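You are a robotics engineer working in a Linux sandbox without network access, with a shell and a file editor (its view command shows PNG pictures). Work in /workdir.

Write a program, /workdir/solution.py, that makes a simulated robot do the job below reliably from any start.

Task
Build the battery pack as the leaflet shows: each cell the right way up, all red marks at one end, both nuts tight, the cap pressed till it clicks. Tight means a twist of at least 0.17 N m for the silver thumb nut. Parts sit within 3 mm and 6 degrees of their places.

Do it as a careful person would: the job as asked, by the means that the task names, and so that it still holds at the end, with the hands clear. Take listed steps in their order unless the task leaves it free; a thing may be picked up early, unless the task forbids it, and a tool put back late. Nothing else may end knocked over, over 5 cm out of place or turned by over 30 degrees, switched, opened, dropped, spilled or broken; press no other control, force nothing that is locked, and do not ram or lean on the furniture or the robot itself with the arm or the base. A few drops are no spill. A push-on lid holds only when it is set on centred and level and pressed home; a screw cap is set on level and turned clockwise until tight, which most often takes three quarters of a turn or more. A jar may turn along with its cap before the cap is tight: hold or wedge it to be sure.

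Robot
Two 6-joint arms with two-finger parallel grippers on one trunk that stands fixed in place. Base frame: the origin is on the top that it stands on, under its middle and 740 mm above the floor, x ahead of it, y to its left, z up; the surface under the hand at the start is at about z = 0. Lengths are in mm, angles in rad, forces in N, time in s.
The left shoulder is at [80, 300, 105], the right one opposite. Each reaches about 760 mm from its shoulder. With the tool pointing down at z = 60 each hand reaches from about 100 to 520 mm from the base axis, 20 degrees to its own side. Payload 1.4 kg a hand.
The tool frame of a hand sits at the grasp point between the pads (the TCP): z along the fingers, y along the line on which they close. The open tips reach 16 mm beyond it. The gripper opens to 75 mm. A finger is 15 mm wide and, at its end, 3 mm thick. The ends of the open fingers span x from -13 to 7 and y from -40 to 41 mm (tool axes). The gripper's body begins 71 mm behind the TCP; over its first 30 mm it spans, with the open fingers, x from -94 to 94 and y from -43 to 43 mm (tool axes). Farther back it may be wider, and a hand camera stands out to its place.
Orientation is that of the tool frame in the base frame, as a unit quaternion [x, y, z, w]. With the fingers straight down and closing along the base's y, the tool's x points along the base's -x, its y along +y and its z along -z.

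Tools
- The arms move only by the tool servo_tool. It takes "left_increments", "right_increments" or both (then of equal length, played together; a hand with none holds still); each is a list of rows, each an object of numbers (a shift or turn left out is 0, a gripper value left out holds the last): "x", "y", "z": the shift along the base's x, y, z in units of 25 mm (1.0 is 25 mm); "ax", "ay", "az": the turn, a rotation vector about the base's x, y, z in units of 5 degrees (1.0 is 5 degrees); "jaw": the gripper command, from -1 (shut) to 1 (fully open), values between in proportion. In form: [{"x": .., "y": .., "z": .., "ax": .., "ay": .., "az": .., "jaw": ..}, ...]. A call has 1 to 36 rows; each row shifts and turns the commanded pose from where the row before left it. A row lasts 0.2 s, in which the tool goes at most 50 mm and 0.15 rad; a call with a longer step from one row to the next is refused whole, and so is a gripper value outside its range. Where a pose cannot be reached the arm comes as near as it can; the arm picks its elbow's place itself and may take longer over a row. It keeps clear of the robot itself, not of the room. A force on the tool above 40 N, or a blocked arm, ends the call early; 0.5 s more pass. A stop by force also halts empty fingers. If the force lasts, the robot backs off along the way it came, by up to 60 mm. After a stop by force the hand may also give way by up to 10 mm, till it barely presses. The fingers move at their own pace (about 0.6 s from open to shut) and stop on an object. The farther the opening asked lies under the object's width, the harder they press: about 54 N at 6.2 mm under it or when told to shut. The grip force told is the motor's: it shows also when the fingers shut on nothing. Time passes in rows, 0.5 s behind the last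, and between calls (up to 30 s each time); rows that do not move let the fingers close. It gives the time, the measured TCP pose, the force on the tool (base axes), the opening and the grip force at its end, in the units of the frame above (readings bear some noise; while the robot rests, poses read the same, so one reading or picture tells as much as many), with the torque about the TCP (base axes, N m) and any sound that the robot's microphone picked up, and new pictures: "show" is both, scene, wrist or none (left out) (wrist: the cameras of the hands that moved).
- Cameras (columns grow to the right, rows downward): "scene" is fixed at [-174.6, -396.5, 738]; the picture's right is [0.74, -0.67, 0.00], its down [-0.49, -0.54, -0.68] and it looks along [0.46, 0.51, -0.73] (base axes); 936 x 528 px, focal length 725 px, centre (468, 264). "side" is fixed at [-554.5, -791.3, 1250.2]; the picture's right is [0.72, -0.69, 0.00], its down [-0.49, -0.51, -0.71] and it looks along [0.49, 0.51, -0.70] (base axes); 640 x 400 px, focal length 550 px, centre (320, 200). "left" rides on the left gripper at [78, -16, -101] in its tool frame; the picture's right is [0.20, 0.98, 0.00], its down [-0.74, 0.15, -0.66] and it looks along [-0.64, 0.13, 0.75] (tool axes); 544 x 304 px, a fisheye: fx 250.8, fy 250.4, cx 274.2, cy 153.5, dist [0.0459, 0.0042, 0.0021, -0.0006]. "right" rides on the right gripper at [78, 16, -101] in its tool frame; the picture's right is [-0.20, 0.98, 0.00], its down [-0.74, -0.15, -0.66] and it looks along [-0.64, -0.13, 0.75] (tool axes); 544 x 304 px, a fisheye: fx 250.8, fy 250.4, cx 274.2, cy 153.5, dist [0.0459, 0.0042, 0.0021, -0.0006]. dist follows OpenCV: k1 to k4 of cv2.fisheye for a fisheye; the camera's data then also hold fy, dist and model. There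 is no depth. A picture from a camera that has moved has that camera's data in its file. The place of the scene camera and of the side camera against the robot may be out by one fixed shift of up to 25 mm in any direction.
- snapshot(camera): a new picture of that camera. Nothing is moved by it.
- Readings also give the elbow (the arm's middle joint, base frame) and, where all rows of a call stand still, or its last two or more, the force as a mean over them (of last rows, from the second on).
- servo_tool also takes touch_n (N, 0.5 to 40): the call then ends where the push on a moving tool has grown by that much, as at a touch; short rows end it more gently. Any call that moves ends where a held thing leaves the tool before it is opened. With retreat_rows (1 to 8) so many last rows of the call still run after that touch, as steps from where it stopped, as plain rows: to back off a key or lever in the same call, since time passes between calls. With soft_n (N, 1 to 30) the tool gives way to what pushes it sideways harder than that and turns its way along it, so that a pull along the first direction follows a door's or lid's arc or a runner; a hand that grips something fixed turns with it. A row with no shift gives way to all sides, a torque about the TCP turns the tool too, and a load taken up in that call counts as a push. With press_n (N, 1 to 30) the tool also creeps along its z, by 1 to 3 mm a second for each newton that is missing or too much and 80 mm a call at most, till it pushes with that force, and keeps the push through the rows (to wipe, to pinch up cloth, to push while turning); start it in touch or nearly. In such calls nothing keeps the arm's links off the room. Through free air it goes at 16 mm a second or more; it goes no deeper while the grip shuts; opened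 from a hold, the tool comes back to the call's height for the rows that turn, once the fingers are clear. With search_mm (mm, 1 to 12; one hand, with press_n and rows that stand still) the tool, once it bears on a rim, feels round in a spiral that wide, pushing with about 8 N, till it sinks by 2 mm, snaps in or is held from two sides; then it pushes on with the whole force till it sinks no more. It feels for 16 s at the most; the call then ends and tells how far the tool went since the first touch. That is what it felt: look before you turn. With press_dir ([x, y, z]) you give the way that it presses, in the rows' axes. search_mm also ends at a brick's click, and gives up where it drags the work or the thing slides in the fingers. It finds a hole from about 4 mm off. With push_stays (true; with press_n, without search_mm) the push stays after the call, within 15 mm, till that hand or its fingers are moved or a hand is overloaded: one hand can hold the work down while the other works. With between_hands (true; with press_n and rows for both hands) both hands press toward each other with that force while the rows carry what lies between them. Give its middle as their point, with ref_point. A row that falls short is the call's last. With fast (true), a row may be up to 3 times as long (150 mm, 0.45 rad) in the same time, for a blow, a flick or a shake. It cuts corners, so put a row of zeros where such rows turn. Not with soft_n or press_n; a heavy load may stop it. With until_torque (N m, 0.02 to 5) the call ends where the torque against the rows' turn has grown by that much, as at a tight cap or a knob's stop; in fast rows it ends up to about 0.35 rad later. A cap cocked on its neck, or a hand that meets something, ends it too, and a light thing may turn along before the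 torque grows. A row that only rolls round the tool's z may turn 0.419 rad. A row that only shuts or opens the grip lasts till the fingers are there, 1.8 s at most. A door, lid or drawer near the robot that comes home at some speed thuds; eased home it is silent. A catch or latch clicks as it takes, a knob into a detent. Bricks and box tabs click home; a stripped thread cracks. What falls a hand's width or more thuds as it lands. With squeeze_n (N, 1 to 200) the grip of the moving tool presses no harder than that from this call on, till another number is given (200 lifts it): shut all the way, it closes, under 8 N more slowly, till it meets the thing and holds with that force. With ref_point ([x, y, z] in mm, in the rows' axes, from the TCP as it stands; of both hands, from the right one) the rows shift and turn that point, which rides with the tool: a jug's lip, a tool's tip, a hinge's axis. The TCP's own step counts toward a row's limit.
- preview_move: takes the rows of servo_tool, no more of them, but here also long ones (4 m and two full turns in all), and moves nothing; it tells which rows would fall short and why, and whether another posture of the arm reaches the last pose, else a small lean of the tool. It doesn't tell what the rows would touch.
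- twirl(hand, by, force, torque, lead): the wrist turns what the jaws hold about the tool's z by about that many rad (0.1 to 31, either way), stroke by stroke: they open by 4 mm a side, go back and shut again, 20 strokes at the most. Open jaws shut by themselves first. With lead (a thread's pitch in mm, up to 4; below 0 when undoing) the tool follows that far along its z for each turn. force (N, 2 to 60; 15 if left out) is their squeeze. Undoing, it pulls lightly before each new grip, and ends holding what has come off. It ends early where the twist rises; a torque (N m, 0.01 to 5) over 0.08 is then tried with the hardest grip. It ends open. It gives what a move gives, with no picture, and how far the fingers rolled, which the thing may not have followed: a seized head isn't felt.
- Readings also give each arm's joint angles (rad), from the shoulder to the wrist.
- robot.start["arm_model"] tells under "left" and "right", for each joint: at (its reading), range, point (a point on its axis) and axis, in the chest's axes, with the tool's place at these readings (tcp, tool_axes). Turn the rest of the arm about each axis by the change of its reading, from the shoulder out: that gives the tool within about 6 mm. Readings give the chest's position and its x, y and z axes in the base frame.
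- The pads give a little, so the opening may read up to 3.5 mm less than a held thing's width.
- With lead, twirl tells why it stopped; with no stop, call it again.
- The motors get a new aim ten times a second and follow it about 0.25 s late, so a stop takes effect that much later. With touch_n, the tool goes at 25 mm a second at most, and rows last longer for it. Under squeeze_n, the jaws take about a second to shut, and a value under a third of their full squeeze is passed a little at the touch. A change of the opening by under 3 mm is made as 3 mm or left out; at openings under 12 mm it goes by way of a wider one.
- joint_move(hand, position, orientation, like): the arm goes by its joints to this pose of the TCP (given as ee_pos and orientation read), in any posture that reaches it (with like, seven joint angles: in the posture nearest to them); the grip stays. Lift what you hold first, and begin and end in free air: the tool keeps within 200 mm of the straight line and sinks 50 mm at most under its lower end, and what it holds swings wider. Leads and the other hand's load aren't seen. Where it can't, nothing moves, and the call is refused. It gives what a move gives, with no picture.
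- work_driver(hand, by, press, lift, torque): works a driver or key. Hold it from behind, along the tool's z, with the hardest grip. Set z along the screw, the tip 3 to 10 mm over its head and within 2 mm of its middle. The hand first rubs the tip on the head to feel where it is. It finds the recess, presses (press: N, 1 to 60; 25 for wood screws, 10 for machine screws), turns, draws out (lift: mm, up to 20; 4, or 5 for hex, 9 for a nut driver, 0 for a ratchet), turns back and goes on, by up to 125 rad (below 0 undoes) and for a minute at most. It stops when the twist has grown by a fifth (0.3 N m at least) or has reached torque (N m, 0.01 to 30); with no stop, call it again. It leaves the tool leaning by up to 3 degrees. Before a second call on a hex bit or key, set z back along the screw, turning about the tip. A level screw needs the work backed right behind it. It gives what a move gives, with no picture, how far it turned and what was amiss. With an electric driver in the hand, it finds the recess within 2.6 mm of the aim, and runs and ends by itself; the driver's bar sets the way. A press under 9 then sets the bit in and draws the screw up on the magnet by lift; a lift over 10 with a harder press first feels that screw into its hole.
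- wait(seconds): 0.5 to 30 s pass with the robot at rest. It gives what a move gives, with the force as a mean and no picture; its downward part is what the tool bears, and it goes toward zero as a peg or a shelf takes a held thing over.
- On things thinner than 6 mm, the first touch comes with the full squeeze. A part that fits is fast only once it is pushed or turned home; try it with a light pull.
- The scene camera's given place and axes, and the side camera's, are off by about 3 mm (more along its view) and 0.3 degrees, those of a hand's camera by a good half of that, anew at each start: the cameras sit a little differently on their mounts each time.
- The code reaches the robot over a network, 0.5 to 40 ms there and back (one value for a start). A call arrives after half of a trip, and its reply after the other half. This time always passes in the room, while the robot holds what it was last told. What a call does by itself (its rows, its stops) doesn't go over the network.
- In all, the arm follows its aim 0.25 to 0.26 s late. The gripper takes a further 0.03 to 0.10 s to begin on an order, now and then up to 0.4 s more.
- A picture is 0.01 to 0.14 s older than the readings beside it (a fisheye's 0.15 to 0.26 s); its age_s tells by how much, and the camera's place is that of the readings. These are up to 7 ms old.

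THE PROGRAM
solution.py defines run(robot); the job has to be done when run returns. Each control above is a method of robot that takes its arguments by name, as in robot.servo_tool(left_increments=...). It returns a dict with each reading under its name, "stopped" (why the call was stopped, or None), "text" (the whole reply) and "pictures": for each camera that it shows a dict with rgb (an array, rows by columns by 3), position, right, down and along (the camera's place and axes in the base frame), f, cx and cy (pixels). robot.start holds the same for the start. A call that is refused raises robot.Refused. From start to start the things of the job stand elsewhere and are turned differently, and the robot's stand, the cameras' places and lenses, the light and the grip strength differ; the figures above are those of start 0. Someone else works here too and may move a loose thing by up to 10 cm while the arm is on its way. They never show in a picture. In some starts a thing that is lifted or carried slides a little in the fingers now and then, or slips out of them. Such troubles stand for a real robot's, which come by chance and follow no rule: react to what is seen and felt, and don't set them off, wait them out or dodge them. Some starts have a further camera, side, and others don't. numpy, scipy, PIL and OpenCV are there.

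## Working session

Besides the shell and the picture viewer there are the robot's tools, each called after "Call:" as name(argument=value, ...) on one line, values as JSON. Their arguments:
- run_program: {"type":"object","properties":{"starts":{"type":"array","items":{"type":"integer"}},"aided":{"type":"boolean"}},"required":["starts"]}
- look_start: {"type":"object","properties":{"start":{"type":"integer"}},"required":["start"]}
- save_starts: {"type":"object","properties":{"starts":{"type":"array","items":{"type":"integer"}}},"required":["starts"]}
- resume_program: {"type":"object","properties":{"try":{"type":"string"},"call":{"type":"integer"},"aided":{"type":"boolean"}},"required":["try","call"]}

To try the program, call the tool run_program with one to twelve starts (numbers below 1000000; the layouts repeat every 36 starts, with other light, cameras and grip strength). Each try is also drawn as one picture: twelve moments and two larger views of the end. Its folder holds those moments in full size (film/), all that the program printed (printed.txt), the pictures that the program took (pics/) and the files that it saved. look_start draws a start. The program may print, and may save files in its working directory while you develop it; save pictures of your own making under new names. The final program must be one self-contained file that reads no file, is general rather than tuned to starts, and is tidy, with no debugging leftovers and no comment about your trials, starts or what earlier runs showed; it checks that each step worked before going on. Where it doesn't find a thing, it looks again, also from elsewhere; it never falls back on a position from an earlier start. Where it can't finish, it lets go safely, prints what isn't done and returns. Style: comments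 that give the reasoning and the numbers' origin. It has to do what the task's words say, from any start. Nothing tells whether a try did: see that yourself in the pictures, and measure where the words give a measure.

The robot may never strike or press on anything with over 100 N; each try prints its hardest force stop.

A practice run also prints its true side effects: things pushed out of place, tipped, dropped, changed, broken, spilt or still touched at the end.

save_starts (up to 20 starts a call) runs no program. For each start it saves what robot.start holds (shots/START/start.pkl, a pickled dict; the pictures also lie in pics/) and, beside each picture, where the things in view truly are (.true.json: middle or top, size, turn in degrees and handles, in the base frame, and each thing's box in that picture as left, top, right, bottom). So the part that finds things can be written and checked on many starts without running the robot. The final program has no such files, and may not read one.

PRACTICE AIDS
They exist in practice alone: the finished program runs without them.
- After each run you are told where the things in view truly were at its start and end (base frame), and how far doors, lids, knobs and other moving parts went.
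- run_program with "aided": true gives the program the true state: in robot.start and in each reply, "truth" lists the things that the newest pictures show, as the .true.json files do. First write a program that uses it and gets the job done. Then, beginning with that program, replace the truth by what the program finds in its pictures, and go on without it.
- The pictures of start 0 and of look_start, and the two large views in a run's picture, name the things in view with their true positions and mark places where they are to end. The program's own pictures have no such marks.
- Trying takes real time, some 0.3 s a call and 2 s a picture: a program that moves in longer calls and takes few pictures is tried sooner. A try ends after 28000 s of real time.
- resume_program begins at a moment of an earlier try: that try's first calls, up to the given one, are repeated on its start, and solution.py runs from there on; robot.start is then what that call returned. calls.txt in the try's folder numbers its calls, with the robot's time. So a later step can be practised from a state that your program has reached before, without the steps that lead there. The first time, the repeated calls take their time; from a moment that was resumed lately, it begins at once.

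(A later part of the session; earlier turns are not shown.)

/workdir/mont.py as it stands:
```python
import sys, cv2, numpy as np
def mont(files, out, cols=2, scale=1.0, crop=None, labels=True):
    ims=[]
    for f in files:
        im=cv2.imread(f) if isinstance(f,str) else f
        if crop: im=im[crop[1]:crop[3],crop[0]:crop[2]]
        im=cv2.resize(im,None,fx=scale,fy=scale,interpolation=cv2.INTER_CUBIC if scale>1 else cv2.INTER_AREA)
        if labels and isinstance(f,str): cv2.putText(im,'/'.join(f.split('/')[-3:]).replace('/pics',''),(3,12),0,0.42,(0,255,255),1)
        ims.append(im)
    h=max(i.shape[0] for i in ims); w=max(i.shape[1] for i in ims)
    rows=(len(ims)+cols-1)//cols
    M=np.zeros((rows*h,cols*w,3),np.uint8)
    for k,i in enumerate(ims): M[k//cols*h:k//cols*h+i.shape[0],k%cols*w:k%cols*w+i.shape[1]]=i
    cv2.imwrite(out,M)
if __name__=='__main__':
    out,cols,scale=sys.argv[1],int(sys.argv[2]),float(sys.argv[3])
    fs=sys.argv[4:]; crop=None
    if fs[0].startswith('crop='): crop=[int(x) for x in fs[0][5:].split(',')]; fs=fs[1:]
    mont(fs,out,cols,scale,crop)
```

```bash
mkdir -p /workdir/dev; cd /workdir; cat > dev/kin.py <<'E'
import numpy as np, pickle
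from scipy.spatial.transform import Rotation as Rot
np.set_printoptions(precision=2,suppress=True,linewidth=170)
def rx(a): c,s=np.cos(a),np.sin(a); return np.array([[1,0,0],[0,c,-s],[0,s,c]])
def ry(a): c,s=np.cos(a),np.sin(a); return np.array([[c,0,s],[0,1,0],[-s,0,c]])
def rz(a): c,s=np.cos(a),np.sin(a); return np.array([[c,-s,0],[s,c,0],[0,0,1]])
def T(R=np.eye(3),p=(0,0,0)):
    M=np.eye(4);M[:3,:3]=R;M[:3,3]=p;return M
def inv(M): return T(M[:3,:3].T,-M[:3,:3].T@M[:3,3])
def rv(R): return Rot.from_matrix(R[:3,:3]).as_rotvec()
def ev(v): return Rot.from_rotvec(v).as_matrix()
SG={'left':1,'right':-1}
R0=np.array([[0,0,1],[0,1,0],[-1,0,0.]])
def myq(q,h):
    s=SG[h]; return np.array([-s*q[0],q[1],q[3]-np.pi/2,q[4],s*(q[5]-np.pi/2),-s*q[6]])
def fk(q,h,frames=False):
    F=[T(rz(q[0]),(60,300*SG[h],105))]
    F.append(F[-1]@T(ry(q[1]),(20,0,0)))
    F.append(F[-1]@T(ry(q[2]),(0,0,264)))
    F.append(F[-1]@T(ry(q[3]),(245,0,60)))
    F.append(F[-1]@T(rz(q[4]),(74,0,0)))
    F.append(F[-1]@T(rx(q[5])))
    F.append(F[-1]@T(R0,(166.3,0,-44)))
    return F if frames else F[-1]
LO=np.array([-2.5,-1.536,-1.536,-1.536,-1.536,-2.06]);HI=np.array([2.5,2.06,1.483,1.536,1.536,2.06])
def ik(M,h):
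    R=M[:3,:3];W=M[:3,3]-R@[44,0,166.3]-[60,300*SG[h],105]
    a=np.arctan2(W[1],W[0]);z=rz(-a)@R[:,2]
    y=np.arcsin(np.clip(z[1],-1,1));ph=np.arctan2(-z[2],z[0])
    if ph<-np.pi/2: ph+=2*np.pi
    u=np.hypot(W[0],W[1])-20-74*np.cos(ph);v=W[2]+74*np.sin(ph)
    L1,L2,b=264,np.hypot(245,60),np.arctan2(245,60)
    c=(u*u+v*v-L1*L1-L2*L2)/(2*L1*L2)
    if abs(c)>1: return None
    k=np.arccos(c);s=np.arctan2(u,v)-np.arctan2(L2*np.sin(k),L1+L2*np.cos(k));e=k-b
    Rr=(rz(a)@ry(ph)@rz(y)).T@R@R0.T
    return np.array([a,s,e,ph-s-e,y,np.arctan2(Rr[2,1],Rr[1,1])])
def ok(q,m=0.0): return q is not None and (q>LO+m).all() and (q<HI-m).all()
def pose(r,h): return T(Rot.from_quat(r[h+'_orientation']).as_matrix(),r[h+'_ee_pos'])
DOWN=np.diag([-1.,1,-1])
def tool(p,yaw=0,pitch=0,side=0):
    "yaw: heading of the view (deg); pitch>0: fingers lean ahead"
    return T(rz(np.radians(yaw))@ry(-np.radians(pitch))@rx(np.radians(side))@DOWN,p)
class Dev:
    def __init__(s,robot):
        s.robot=robot;s.r=robot.start;s.log=[('start',robot.start)];s.cmd={h:pose(s.r,h) for h in SG}
    def rows(s,A,Ms):
        out=[]
        for B in Ms:
            d=(B[:3,3]-A[:3,3])/25;w=np.degrees(rv(B[:3,:3]@A[:3,:3].T))/5
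            out.append(dict(x=d[0],y=d[1],z=d[2],ax=w[0],ay=w[1],az=w[2]));A=B
        return [{k:float(v) for k,v in o.items()} for o in out]
    def call(s,h,rows,tag='',**k):
        r=s.robot.servo_tool(**{h+'_increments':rows},**k);s.r=r;s.log.append((tag,r))
        for l in r['text'].split('\n'):
            if l.split(':')[0].split('_')[0] not in('t','left','right','chest position','chest axes') and 'joints allow' not in l: print('   ',tag,l[:200])
        if r['stopped']: print('   stopped',r['stopped']); s.cmd[h]=pose(r,h)
        return r
    def go(s,h,M,tag='',joint=True,step=40,jaw=None,**k):
        A=s.cmd[h];qa,qb=ik(A,h),ik(M,h)
        if not ok(qb): print('unreachable',tag,qb);return None
        for n in range(1,200):
            if joint: Ms=[fk(qa+(qb-qa)*(i+1)/n,h) for i in range(n)]
            else: Ms=[T(ev(rv(M[:3,:3]@A[:3,:3].T)*(i+1)/n)@A[:3,:3],A[:3,3]+(M[:3,3]-A[:3,3])*(i+1)/n) for i in range(n)]
            rows=s.rows(A,Ms)
            if all(np.linalg.norm([r['x'],r['y'],r['z']])*25<step and np.linalg.norm([r['ax'],r['ay'],r['az']])*5<8 for r in rows): break
        rows+=[dict(x=0.)]*2
        if jaw is not None: rows[0]=dict(rows[0],jaw=jaw)
        s.cmd[h]=M
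        while len(rows)>36: s.call(h,rows[:30],tag);rows=rows[30:]
        return s.call(h,rows,tag,**k)
    def save(s): pickle.dump(s.log,open('log.pkl','wb'))
E
cat > solution.py <<'E'
import sys; sys.path.insert(0,'/workdir/dev')
from kin import *
def run(robot):
    d=Dev(robot)
    def v(h,M,tag):
        r=d.go(h,M,tag,show='wrist')
        if r: print(tag,len(d.log)-1,(pose(r,h)[:3,3]-M[:3,3]),np.degrees(rv(pose(r,h)@inv(M))),np.array(r[h+'_contact_force']),(fk(myq(r[h+'_joint angles'],h),h)-pose(r,h))[:3,3])
    R,L='right','left'
    v(R,tool((380,-250,140),0),'a')
    v(R,tool((380,-100,230),10,45),'leaf')
    v(R,tool((380,-20,170),10,45),'leaf')
    v(R,tool((400,-70,140),20),'case')
    v(R,tool((390,-30,140),66),'case')
    v(R,tool((380,-20,130),66),'case')
    v(R,tool((340,-90,70),66,30),'case')  if 0 else None
    v(R,tool((370,-130,140),66),'case')
    v(R,tool((345,-105,50),66,20),'case') if 0 else None
    v(R,tool((400,-80,140),-24),'case')
    v(R,tool((420,-60,140),110),'case')
    v(R,tool((300,-40,140),66),'nuts')
    v(R,tool((270,-70,60),66),'nuts')
    v(R,tool((200,-130,100),80),'frame')
    v(R,tool((190,-120,50),80),'frame')
    v(R,tool((160,30,60),90),'board')
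    v(R,tool((250,-150,140),40),'up')
    v(R,tool((400,-200,120),0),'cover')
    v(R,tool((400,-200,70),0),'cover')
    v(R,tool((380,-300,140),0),'home')
    v(L,tool((420,250,140),0),'panel')
    v(L,tool((430,250,100),0),'panel')
    v(L,tool((420,220,110),-83),'panel')
    v(L,tool((410,140,100),-24),'plate')
    v(L,tool((410,140,50),-24),'plate')
    v(L,tool((440,100,120),-24),'plate')
    v(L,tool((480,10,60),-35),'plate')
    v(L,tool((440,100,140),-24),'plate')
    v(L,tool((330,90,110),-20),'cells')
    v(L,tool((250,190,110),-10),'cells')
    v(L,tool((240,190,60),-10),'cells')
    v(L,tool((380,100,230),-10,45),'leaf')
    v(L,tool((400,100,150),-10,45),'leaf')
    d.save()
E
cat > dev/ex.py <<'E'
import sys,pickle,cv2,numpy as np
sys.path.insert(0,'/workdir')
from mont import mont
run=sys.argv[1];log=pickle.load(open(f'/workdir/runs/{run}/log.pkl','rb'))
cols,scale=int(sys.argv[2]),float(sys.argv[3]);idx=[int(a) for a in sys.argv[4:]] or range(1,len(log))
ims=[]
for i in idx:
    for c,p in log[i][1]['pictures'].items():
        im=p['rgb'][:,:,::-1].copy();cv2.putText(im,f'{i} {log[i][0]} {c}',(3,298),0,0.45,(0,255,255),1);ims.append(im)
mont(ims,'/workdir/v/a.png',cols,scale)
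E
```

```text
(no output)
```

Call:
run_program(starts=[0])

```text
start 0: the program ran to its end; ended at 40 s after 22 calls; force stops 0; side effects: none; picture: runs/004_start0/film.png
truly, at the start (base frame, mm): cell case middle [363.0, -66.0, 51.0], turned 156.0 degrees; teal cell middle [263.0, 347.0, 33.0], turned 28.0 degrees; teal cell middle [308.0, 136.0, 39.0], turned -90.0 degrees; teal cell middle [200.0, 256.0, 15.0], turned -86.0 degrees; teal cell middle [203.0, 211.0, 15.0], turned -86.0 degrees; teal cell middle [308.0, 91.0, 39.0], turned -90.0 degrees; teal cell middle [308.0, 46.0, 39.0], turned -90.0 degrees; teal cell middle [206.0, 164.0, 15.0], turned -86.0 degrees; teal cell middle [209.0, 121.0, 15.0], turned -86.0 degrees; yellow side panel middle [401.0, 248.0, 31.0], turned -83.0 degrees; yellow side panel middle [440.0, 253.0, 31.0], turned -83.0 degrees; white cell frame middle [177.0, -175.0, 5.0], turned -97.0 degrees; red contact plate middle [484.0, -59.0, 6.0], turned -120.0 degrees; blue bridge plate middle [464.0, 29.0, 6.0], turned 177.0 degrees; black contact plate middle [385.0, 151.0, 6.0], turned 66.0 degrees; green balance board middle [156.0, 8.0, 10.0], turned 11.0 degrees
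truly, at the end (base frame, mm): cell case middle [363.0, -66.0, 51.0], turned 156.0 degrees; teal cell middle [263.0, 347.0, 33.0], turned 28.0 degrees; teal cell middle [308.0, 136.0, 39.0], turned -90.0 degrees; teal cell middle [200.0, 256.0, 15.0], turned -86.0 degrees; teal cell middle [203.0, 211.0, 15.0], turned -86.0 degrees; teal cell middle [308.0, 91.0, 39.0], turned -90.0 degrees; teal cell middle [308.0, 46.0, 39.0], turned -90.0 degrees; teal cell middle [206.0, 164.0, 15.0], turned -86.0 degrees; teal cell middle [209.0, 121.0, 15.0], turned -86.0 degrees; yellow side panel middle [401.0, 248.0, 31.0], turned -83.0 degrees; yellow side panel middle [440.0, 253.0, 31.0], turned -83.0 degrees; white cell frame middle [177.0, -175.0, 5.0], turned -97.0 degrees; red contact plate middle [484.0, -59.0, 6.0], turned -120.0 degrees; blue bridge plate middle [464.0, 29.0, 6.0], turned 177.0 degrees; black contact plate middle [385.0, 151.0, 6.0], turned 66.0 degrees; green balance board middle [156.0, 8.0, 10.0], turned 11.0 degrees
a 1 [1.4 0.1 0.9] [0.23 0.   0.11] [1.1 0.4 0. ] [0.18 0.43 0.05]
leaf 2 [ 1.1 -0.7 -1.2] [-0.17  0.25  0.25] [-0.1  1.2  0.3] [-0.23 -0.31 -0.67]
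leaf 3 [-1.7 -1.3  2. ] [0.11 0.02 0.23] [-0.9 -0.3  0.9] [ 0.31 -0.02 -0.74]
unreachable case [ 0.57  0.9  -1.12  1.79  0.    0.22]
unreachable case None
unreachable case None
case 4 [-0.2  0.8  1.3] [-0.1  -0.48 -0.34] [-1.7  0.1 -1.6] [-0.28 -0.14 -0.01]
unreachable case [ 0.49  0.69 -0.75  1.62  0.    0.91]
unreachable case [ 0.68  0.81 -0.94  1.71  0.   -1.24]
nuts 5 [0.9 0.3 1.6] [ 0.25 -0.38 -0.08] [-1.8 -0.9 -1.5] [ 0.26 -0.03 -0.23]
nuts 6 [ 1.5 -1.7 -1.7] [-0.22  0.13  0.01] [1.4 1.3 0. ] [ 0.25 -0.02  0.2 ]
frame 7 [ 2.4  0.6 -0.1] [ 0.07 -0.09 -0.3 ] [1.5 1.2 0.6] [ 0.   -0.22 -0.14]
frame 8 [1.2 0.8 0. ] [ 0.24 -0.1   0.02] [0.8 0.5 0.1] [ 0.   -0.14  0.18]
board 9 [-1.  -0.5 -0.3] [ 0.41 -0.08 -0.16] [0.4 2.2 0.2] [ 0.26  0.09 -0.18]
up 10 [0.6 0.7 0.4] [-0.11 -0.04  0.13] [ 0.  -0.4  0.3] [-0.07 -0.44  0.  ]
cover 11 [-1.3 -2.5  0.5] [-0.23 -0.23  0.  ] [-0.1 -0.3 -1.9] [0.44 0.19 0.6 ]
cover 12 [-0.6 -0.4  2.4] [-0.11 -0.34  0.11] [-0.4  0.2  0.3] [0.07 0.54 0.07]
home 13 [-1.7 -0.4 -2.3] [-0.46  0.23  0.  ] [ 0.5 -0.3  0.1] [ 0.07 -0.36  0.23]
unreachable panel [-0.12  0.56 -0.53  1.54  0.   -0.12]
panel 14 [-0.4  0.4  0.3] [-0.34  0.   -0.11] [-1.   0.6 -1. ] [-0.14  0.29  0.24]
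panel 15 [-0.5  0.5 -1.1] [0.07 0.25 0.13] [-0.2  0.9 -0.1] [0.13 0.19 0.25]
plate 16 [0.3 0.9 1.8] [-0.18 -0.31 -0.13] [-1.9  0.5 -1. ] [-0.29 -0.3   0.04]
plate 17 [-1.   0.5  1.1] [-0.06  0.25 -0.01] [ 0.9 -0.6  0.7] [-0.33 -0.33 -0.03]
unreachable plate None
unreachable plate None
unreachable plate None
cells 18 [ 0.1 -0.5 -1.5] [-0.25 -0.07 -0.04] [ 1.8  0.2 -0.1] [-0.38 -0.5   0.18]
cells 19 [-1.7  0.  -1.5] [ 0.02  0.23 -0.1 ] [ 1.1 -0.4  1.4] [-0.08  0.42  0.2 ]
cells 20 [-0.2 -0.1  1.2] [-0.12 -0.1  -0.1 ] [0.3 0.1 0.1] [-0.24  0.01 -0.26]
leaf 21 [-1.8  0.7 -2.6] [ 0.19  0.5  -0.25] [-0.5  0.  -0.8] [-0.02  0.03 -0.18]
leaf 22 [-0.7 -0.5  1.4] [-0.21 -0.19 -0.01] [ 1.3 -0.9  0.6] [0.13 0.1  0.1 ]
```

```bash
cd /workdir; python3 dev/ex.py 004_start0 3 1.15 2 3 4 5 6 7 8 9 11 12 14 15 16 17 18 19 20 22
```

```text
(no output)
```

View /workdir/v/a.png

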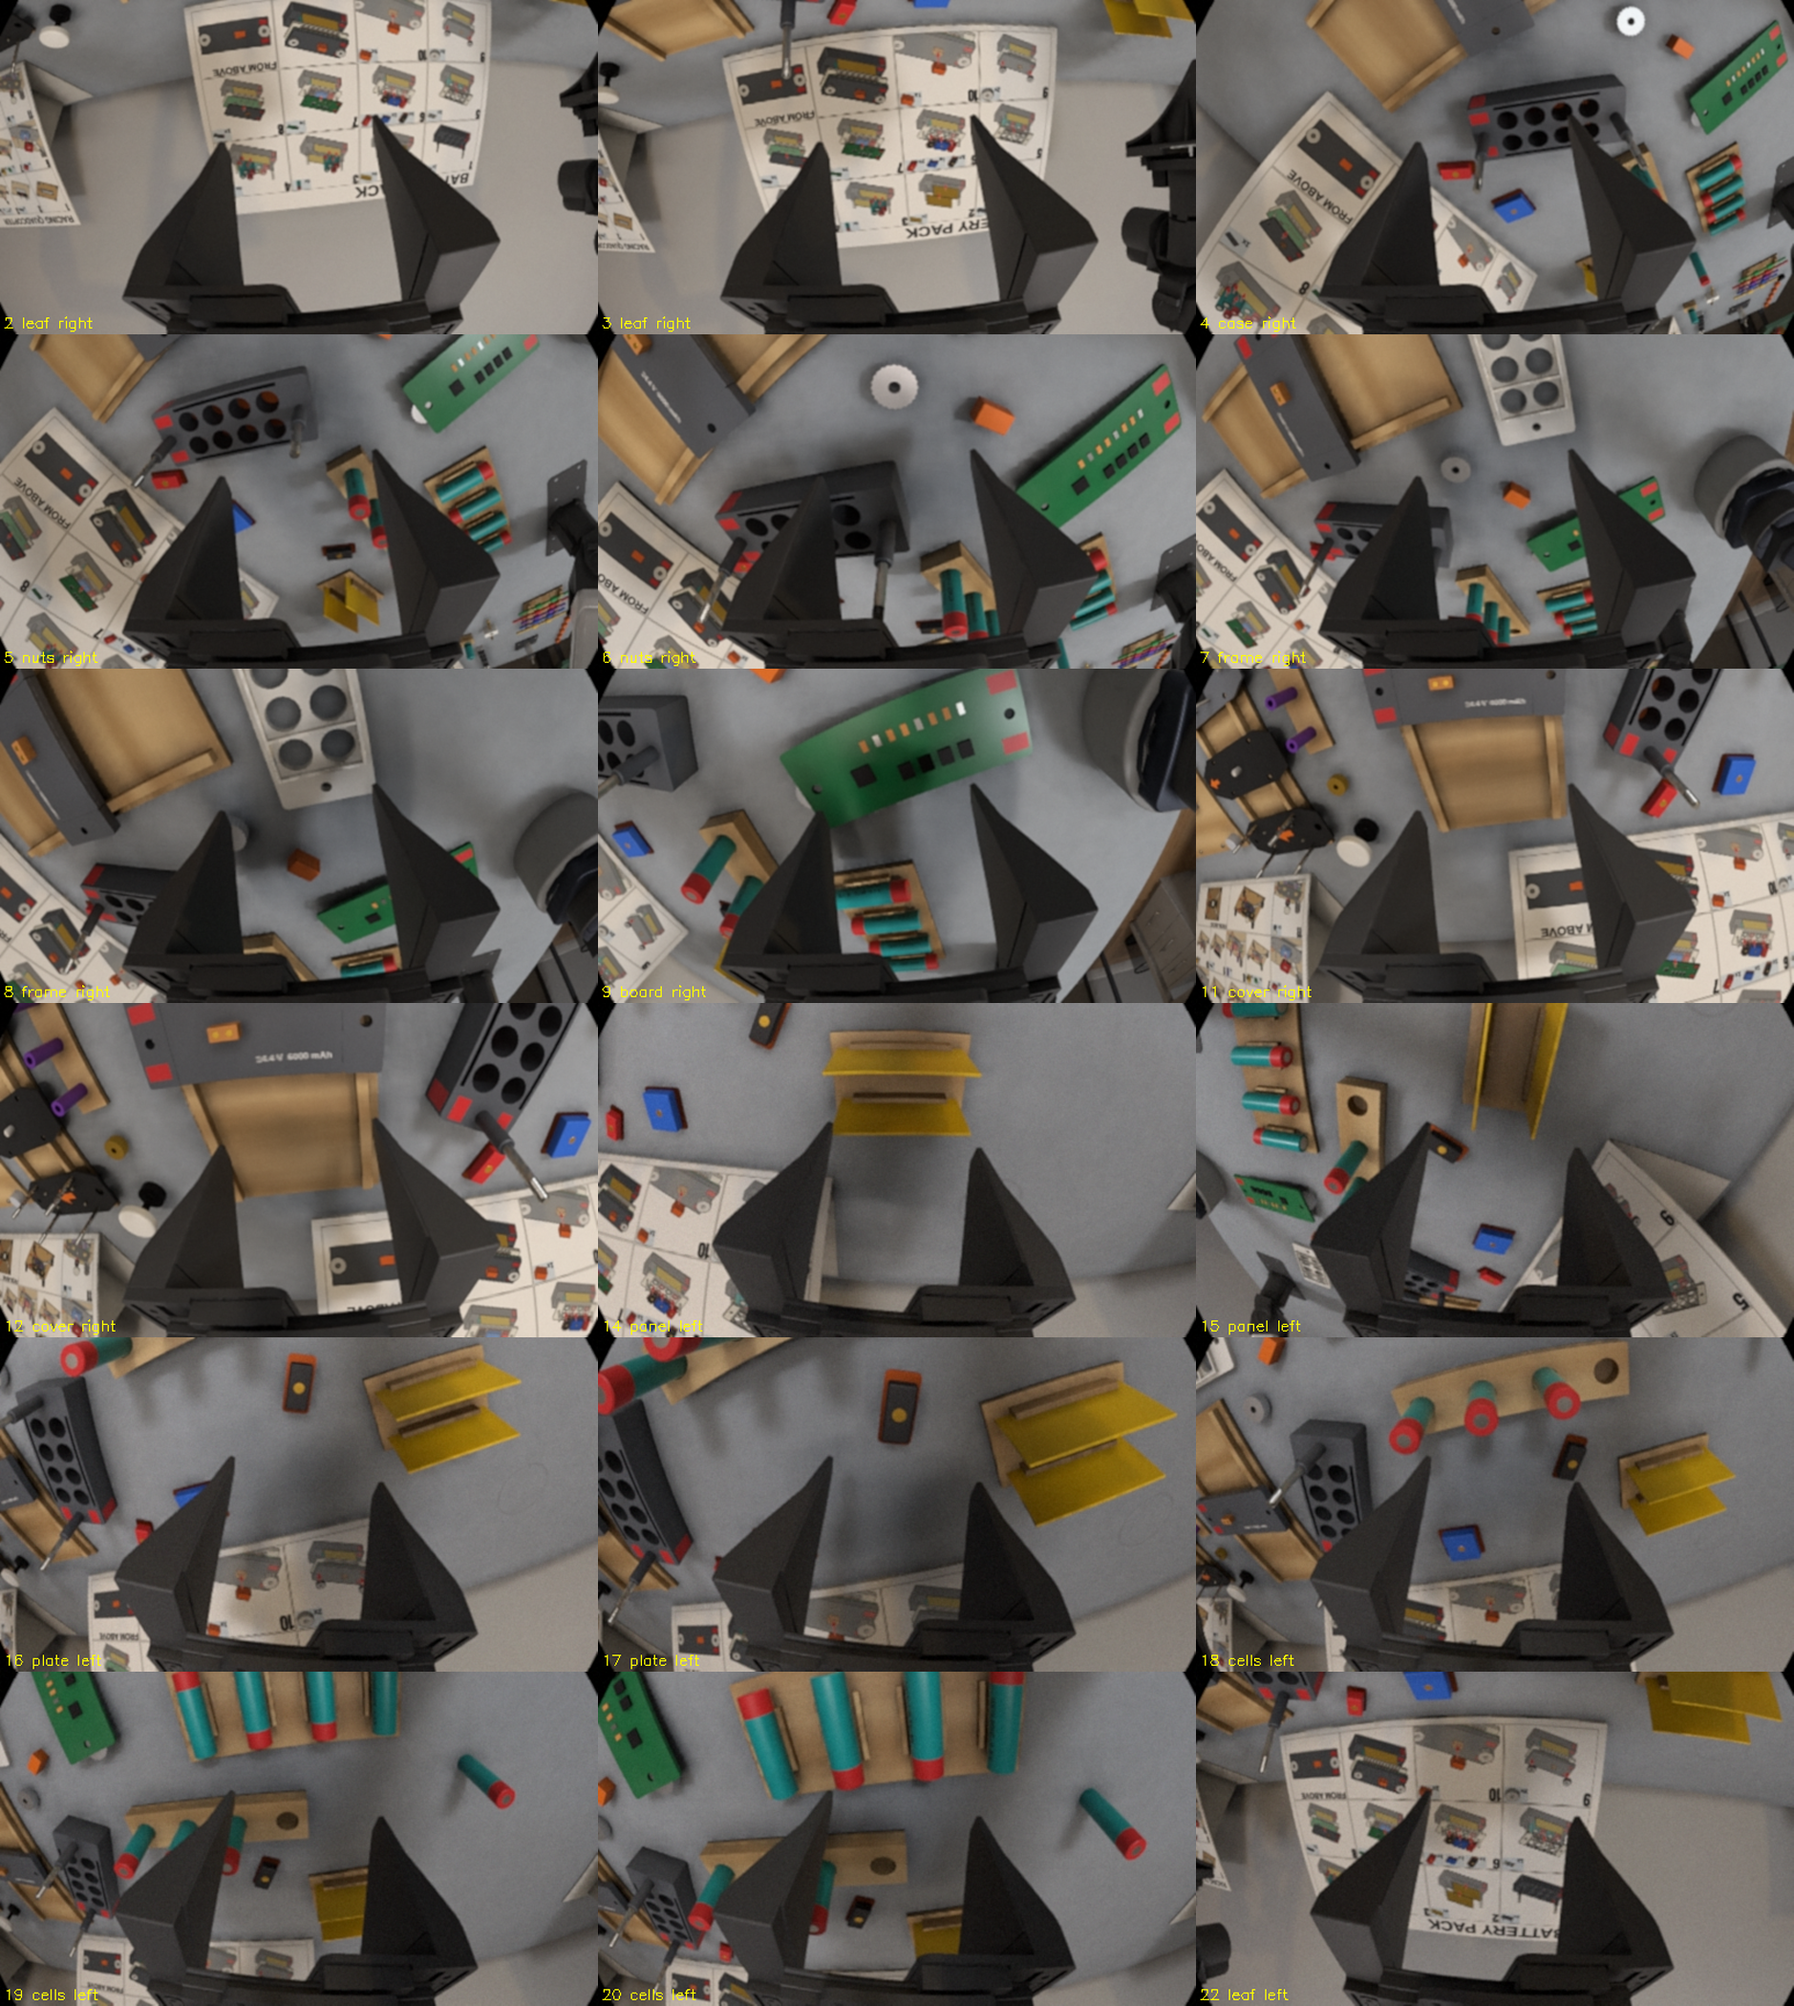

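```bash
cd /workdir; cat > solution.py <<'E'
import sys; sys.path.insert(0,'/workdir/dev')
from kin import *
CAM={h:T(np.array([[0.2*s,0.98,0],[-0.74,0.15*s,-0.66],[-0.64,0.13*s,0.75]]).T,(78,-16*s,-101)) for h,s in SG.items()}
def run(robot):
    d=Dev(robot);rng=np.random.default_rng(1)
    def v(h,M,tag,joint=True):
        return d.go(h,M,tag,show='wrist',joint=joint)
    C=np.array([259,17,30.])
    for h in ('right','left'):
        n=0;views=[]
        while n<36:
            M=tool((0,0,0),rng.uniform(-180,180),rng.uniform(-25,45),rng.uniform(-35,35))
            c=M@CAM[h];ray=c[:3,:3]@[rng.uniform(-.3,.3),rng.uniform(-.3,-0.15),1];ray/=np.linalg.norm(ray)
            M[:3,3]=C-ray*rng.uniform(170,260)-c[:3,3]
            q=ik(M,h)
            if not ok(q,0.05) or M[2,3]<128 or (M@CAM[h])[2,3]<160 or M[0,3]<170 or M[0,3]>380: continue
            views.append((q,M));n+=1
        q0=ik(d.cmd[h],h)
        while views:
            k=int(np.argmin([np.abs(q-q0).sum() for q,_ in views]));q0,M=views.pop(k)
            v(h,M,'case')
        d.go(h,tool((380,300*SG[h],135)))
    d.save()
E
```

```text
(no output)
```

Call:
run_program(starts=[7,43])

```text
start 7: the program ran to its end; ended at 142 s after 74 calls; force stops 0; side effects: none; picture: runs/005_start7/film.png
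truly, at the start (base frame, mm): cell case middle [259.0, 17.0, 51.0], turned -85.0 degrees; teal cell middle [455.0, 335.0, 33.0], turned 29.0 degrees; teal cell middle [329.0, 242.0, 39.0], turned -88.0 degrees; teal cell middle [218.0, 335.0, 15.0], turned -82.0 degrees; teal cell middle [225.0, 290.0, 15.0], turned -82.0 degrees; teal cell middle [330.0, 197.0, 39.0], turned -88.0 degrees; teal cell middle [332.0, 152.0, 39.0], turned -88.0 degrees; teal cell middle [231.0, 243.0, 15.0], turned -82.0 degrees; teal cell middle [237.0, 201.0, 15.0], turned -82.0 degrees; yellow side panel middle [394.0, 171.0, 31.0], turned -105.0 degrees; yellow side panel middle [432.0, 161.0, 31.0], turned -105.0 degrees; white cell frame middle [111.0, -99.0, 5.0], turned 77.0 degrees; red contact plate middle [118.0, 99.0, 6.0], turned 0.0 degrees; blue bridge plate middle [387.0, 33.0, 6.0], turned -98.0 degrees; black contact plate middle [48.0, 146.0, 6.0], turned 102.0 degrees; green balance board middle [389.0, -200.0, 17.0], turned -173.0 degrees
truly, at the end (base frame, mm): cell case middle [259.0, 17.0, 51.0], turned -85.0 degrees; teal cell middle [455.0, 335.0, 33.0], turned 29.0 degrees; teal cell middle [329.0, 242.0, 39.0], turned -88.0 degrees; teal cell middle [218.0, 335.0, 15.0], turned -82.0 degrees; teal cell middle [225.0, 290.0, 15.0], turned -82.0 degrees; teal cell middle [330.0, 197.0, 39.0], turned -88.0 degrees; teal cell middle [332.0, 152.0, 39.0], turned -88.0 degrees; teal cell middle [231.0, 243.0, 15.0], turned -82.0 degrees; teal cell middle [237.0, 201.0, 15.0], turned -82.0 degrees; yellow side panel middle [394.0, 171.0, 31.0], turned -105.0 degrees; yellow side panel middle [432.0, 161.0, 31.0], turned -105.0 degrees; white cell frame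 middle [111.0, -99.0, 5.0], turned 77.0 degrees; red contact plate middle [118.0, 99.0, 6.0], turned 0.0 degrees; blue bridge plate middle [387.0, 33.0, 6.0], turned -98.0 degrees; black contact plate middle [48.0, 146.0, 6.0], turned 102.0 degrees; green balance board middle [389.0, -200.0, 17.0], turned -173.0 degrees

start 43: the program ran to its end; ended at 143 s after 74 calls; force stops 0; side effects: none; picture: runs/005_start43/film.png
truly, at the start (base frame, mm): cell case middle [259.0, 17.0, 51.0], turned -85.0 degrees; teal cell middle [455.0, 335.0, 33.0], turned 29.0 degrees; teal cell middle [329.0, 242.0, 39.0], turned -88.0 degrees; teal cell middle [218.0, 335.0, 15.0], turned -82.0 degrees; teal cell middle [225.0, 290.0, 15.0], turned -82.0 degrees; teal cell middle [330.0, 197.0, 39.0], turned -88.0 degrees; teal cell middle [332.0, 152.0, 39.0], turned -88.0 degrees; teal cell middle [231.0, 243.0, 15.0], turned -82.0 degrees; teal cell middle [237.0, 201.0, 15.0], turned -82.0 degrees; yellow side panel middle [394.0, 171.0, 31.0], turned -105.0 degrees; yellow side panel middle [432.0, 161.0, 31.0], turned -105.0 degrees; white cell frame middle [111.0, -99.0, 5.0], turned 77.0 degrees; red contact plate middle [118.0, 99.0, 6.0], turned 0.0 degrees; blue bridge plate middle [387.0, 33.0, 6.0], turned -98.0 degrees; black contact plate middle [48.0, 146.0, 6.0], turned 102.0 degrees; green balance board middle [389.0, -200.0, 17.0], turned -173.0 degrees
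truly, at the end (base frame, mm): cell case middle [259.0, 17.0, 51.0], turned -85.0 degrees; teal cell middle [455.0, 335.0, 33.0], turned 29.0 degrees; teal cell middle [329.0, 242.0, 39.0], turned -88.0 degrees; teal cell middle [218.0, 335.0, 15.0], turned -82.0 degrees; teal cell middle [225.0, 290.0, 15.0], turned -82.0 degrees; teal cell middle [330.0, 197.0, 39.0], turned -88.0 degrees; teal cell middle [332.0, 152.0, 39.0], turned -88.0 degrees; teal cell middle [231.0, 243.0, 15.0], turned -82.0 degrees; teal cell middle [237.0, 201.0, 15.0], turned -82.0 degrees; yellow side panel middle [394.0, 171.0, 31.0], turned -105.0 degrees; yellow side panel middle [432.0, 161.0, 31.0], turned -105.0 degrees; white cell frame middle [111.0, -99.0, 5.0], turned 77.0 degrees; red contact plate middle [118.0, 99.0, 6.0], turned 0.0 degrees; blue bridge plate middle [387.0, 33.0, 6.0], turned -98.0 degrees; black contact plate middle [48.0, 146.0, 6.0], turned 102.0 degrees; green balance board middle [389.0, -200.0, 17.0], turned -173.0 degrees
```

```bash
cd /workdir; ls runs; ls -l --time-style=full-iso runs/*_start{7,43}/{log.pkl,solution.py}
```

```text
003_start0
004_start0
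005_start43
005_start7
-rw-r--r-- 1 agent agent 39153025 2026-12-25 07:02:25.331827538 +0000 runs/005_start43/log.pkl
-rw-r--r-- 1 agent agent     1062 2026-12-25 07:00:17.857847805 +0000 runs/005_start43/solution.py
-rw-r--r-- 1 agent agent 39153182 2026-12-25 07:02:21.039827381 +0000 runs/005_start7/log.pkl
-rw-r--r-- 1 agent agent     1062 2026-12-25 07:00:14.181979824 +0000 runs/005_start7/solution.py
```

```bash
cd /workdir; df -h /workdir | tail -1; cat > dev/cam.py <<'E'
from kin import *
import cv2
def cpose(p): return T(np.array([p['right'],p['down'],p['along']]).T,p['position'])
def orth(M):
    u,_,v=np.linalg.svd(M[:3,:3]);return T(u@v,M[:3,3])
def proj(p,X):
    X=np.asarray(X,float);r=np.hypot(X[...,0],X[...,1])+1e-9
    if p.get('model')!='fisheye': return np.stack([p['cx']+p['f']*X[...,0]/X[...,2],p['cy']+p['f']*X[...,1]/X[...,2]],-1)
    t=np.arctan2(r,X[...,2]);k=p['dist'];t2=t*t;d=t*(1+t2*(k[0]+t2*(k[1]+t2*(k[2]+t2*k[3]))))/r
    return np.stack([p['cx']+p['f']*d*X[...,0],p['cy']+p['fy']*d*X[...,1]],-1)
def xf(M,X): return np.asarray(X)@M[:3,:3].T+M[:3,3]
def ortho_view(p,CO,z,xr,yr,s=4):
    "picture of the plane z in the object's frame; CO: object in camera"
    xs=np.arange(xr[0],xr[1],1/s);ys=np.arange(yr[1],yr[0],-1/s);X,Y=np.meshgrid(xs,ys)
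    uv=proj(p,xf(CO,np.stack([X,Y,X*0+z],-1))).astype(np.float32)
    return cv2.remap(p['rgb'],uv[...,0],uv[...,1],cv2.INTER_CUBIC)
E
python3 - <<'E'
import sys,pickle;sys.path.insert(0,'/workdir/dev');sys.path.insert(0,'/workdir')
from cam import *
from mont import mont
log=pickle.load(open('/workdir/runs/005_start7/log.pkl','rb'))
O=T(rz(np.radians(-85)),(259,17,0));ims=[]
for i in list(range(1,37,4))+list(range(38,74,6)):
    for c,p in log[i][1]['pictures'].items():
        uv=proj(p,xf(inv(cpose(p))@O,[0,0,45]))
        M=np.array([[2.4,0,312-2.4*uv[0]],[0,2.4,200-2.4*uv[1]]])
        im=cv2.warpAffine(p['rgb'][:,:,::-1],M,(624,400),flags=cv2.INTER_CUBIC)
        im=(255*(im/255.)**0.7).astype(np.uint8)
        for X in [(x,y,30) for x in(-70,70) for y in (-29,29)]:
            u=proj(p,xf(inv(cpose(p))@O,X));u=M@[*u,1];cv2.circle(im,tuple(u.astype(int)),3,(0,255,0),-1)
        cv2.putText(im,str(i),(3,15),0,.5,(0,255,255));ims.append(im)
mont(ims,'/workdir/v/a.png',3,1)
E
```

```text
/dev/vda        252G  1.7G   80G   3% /
```

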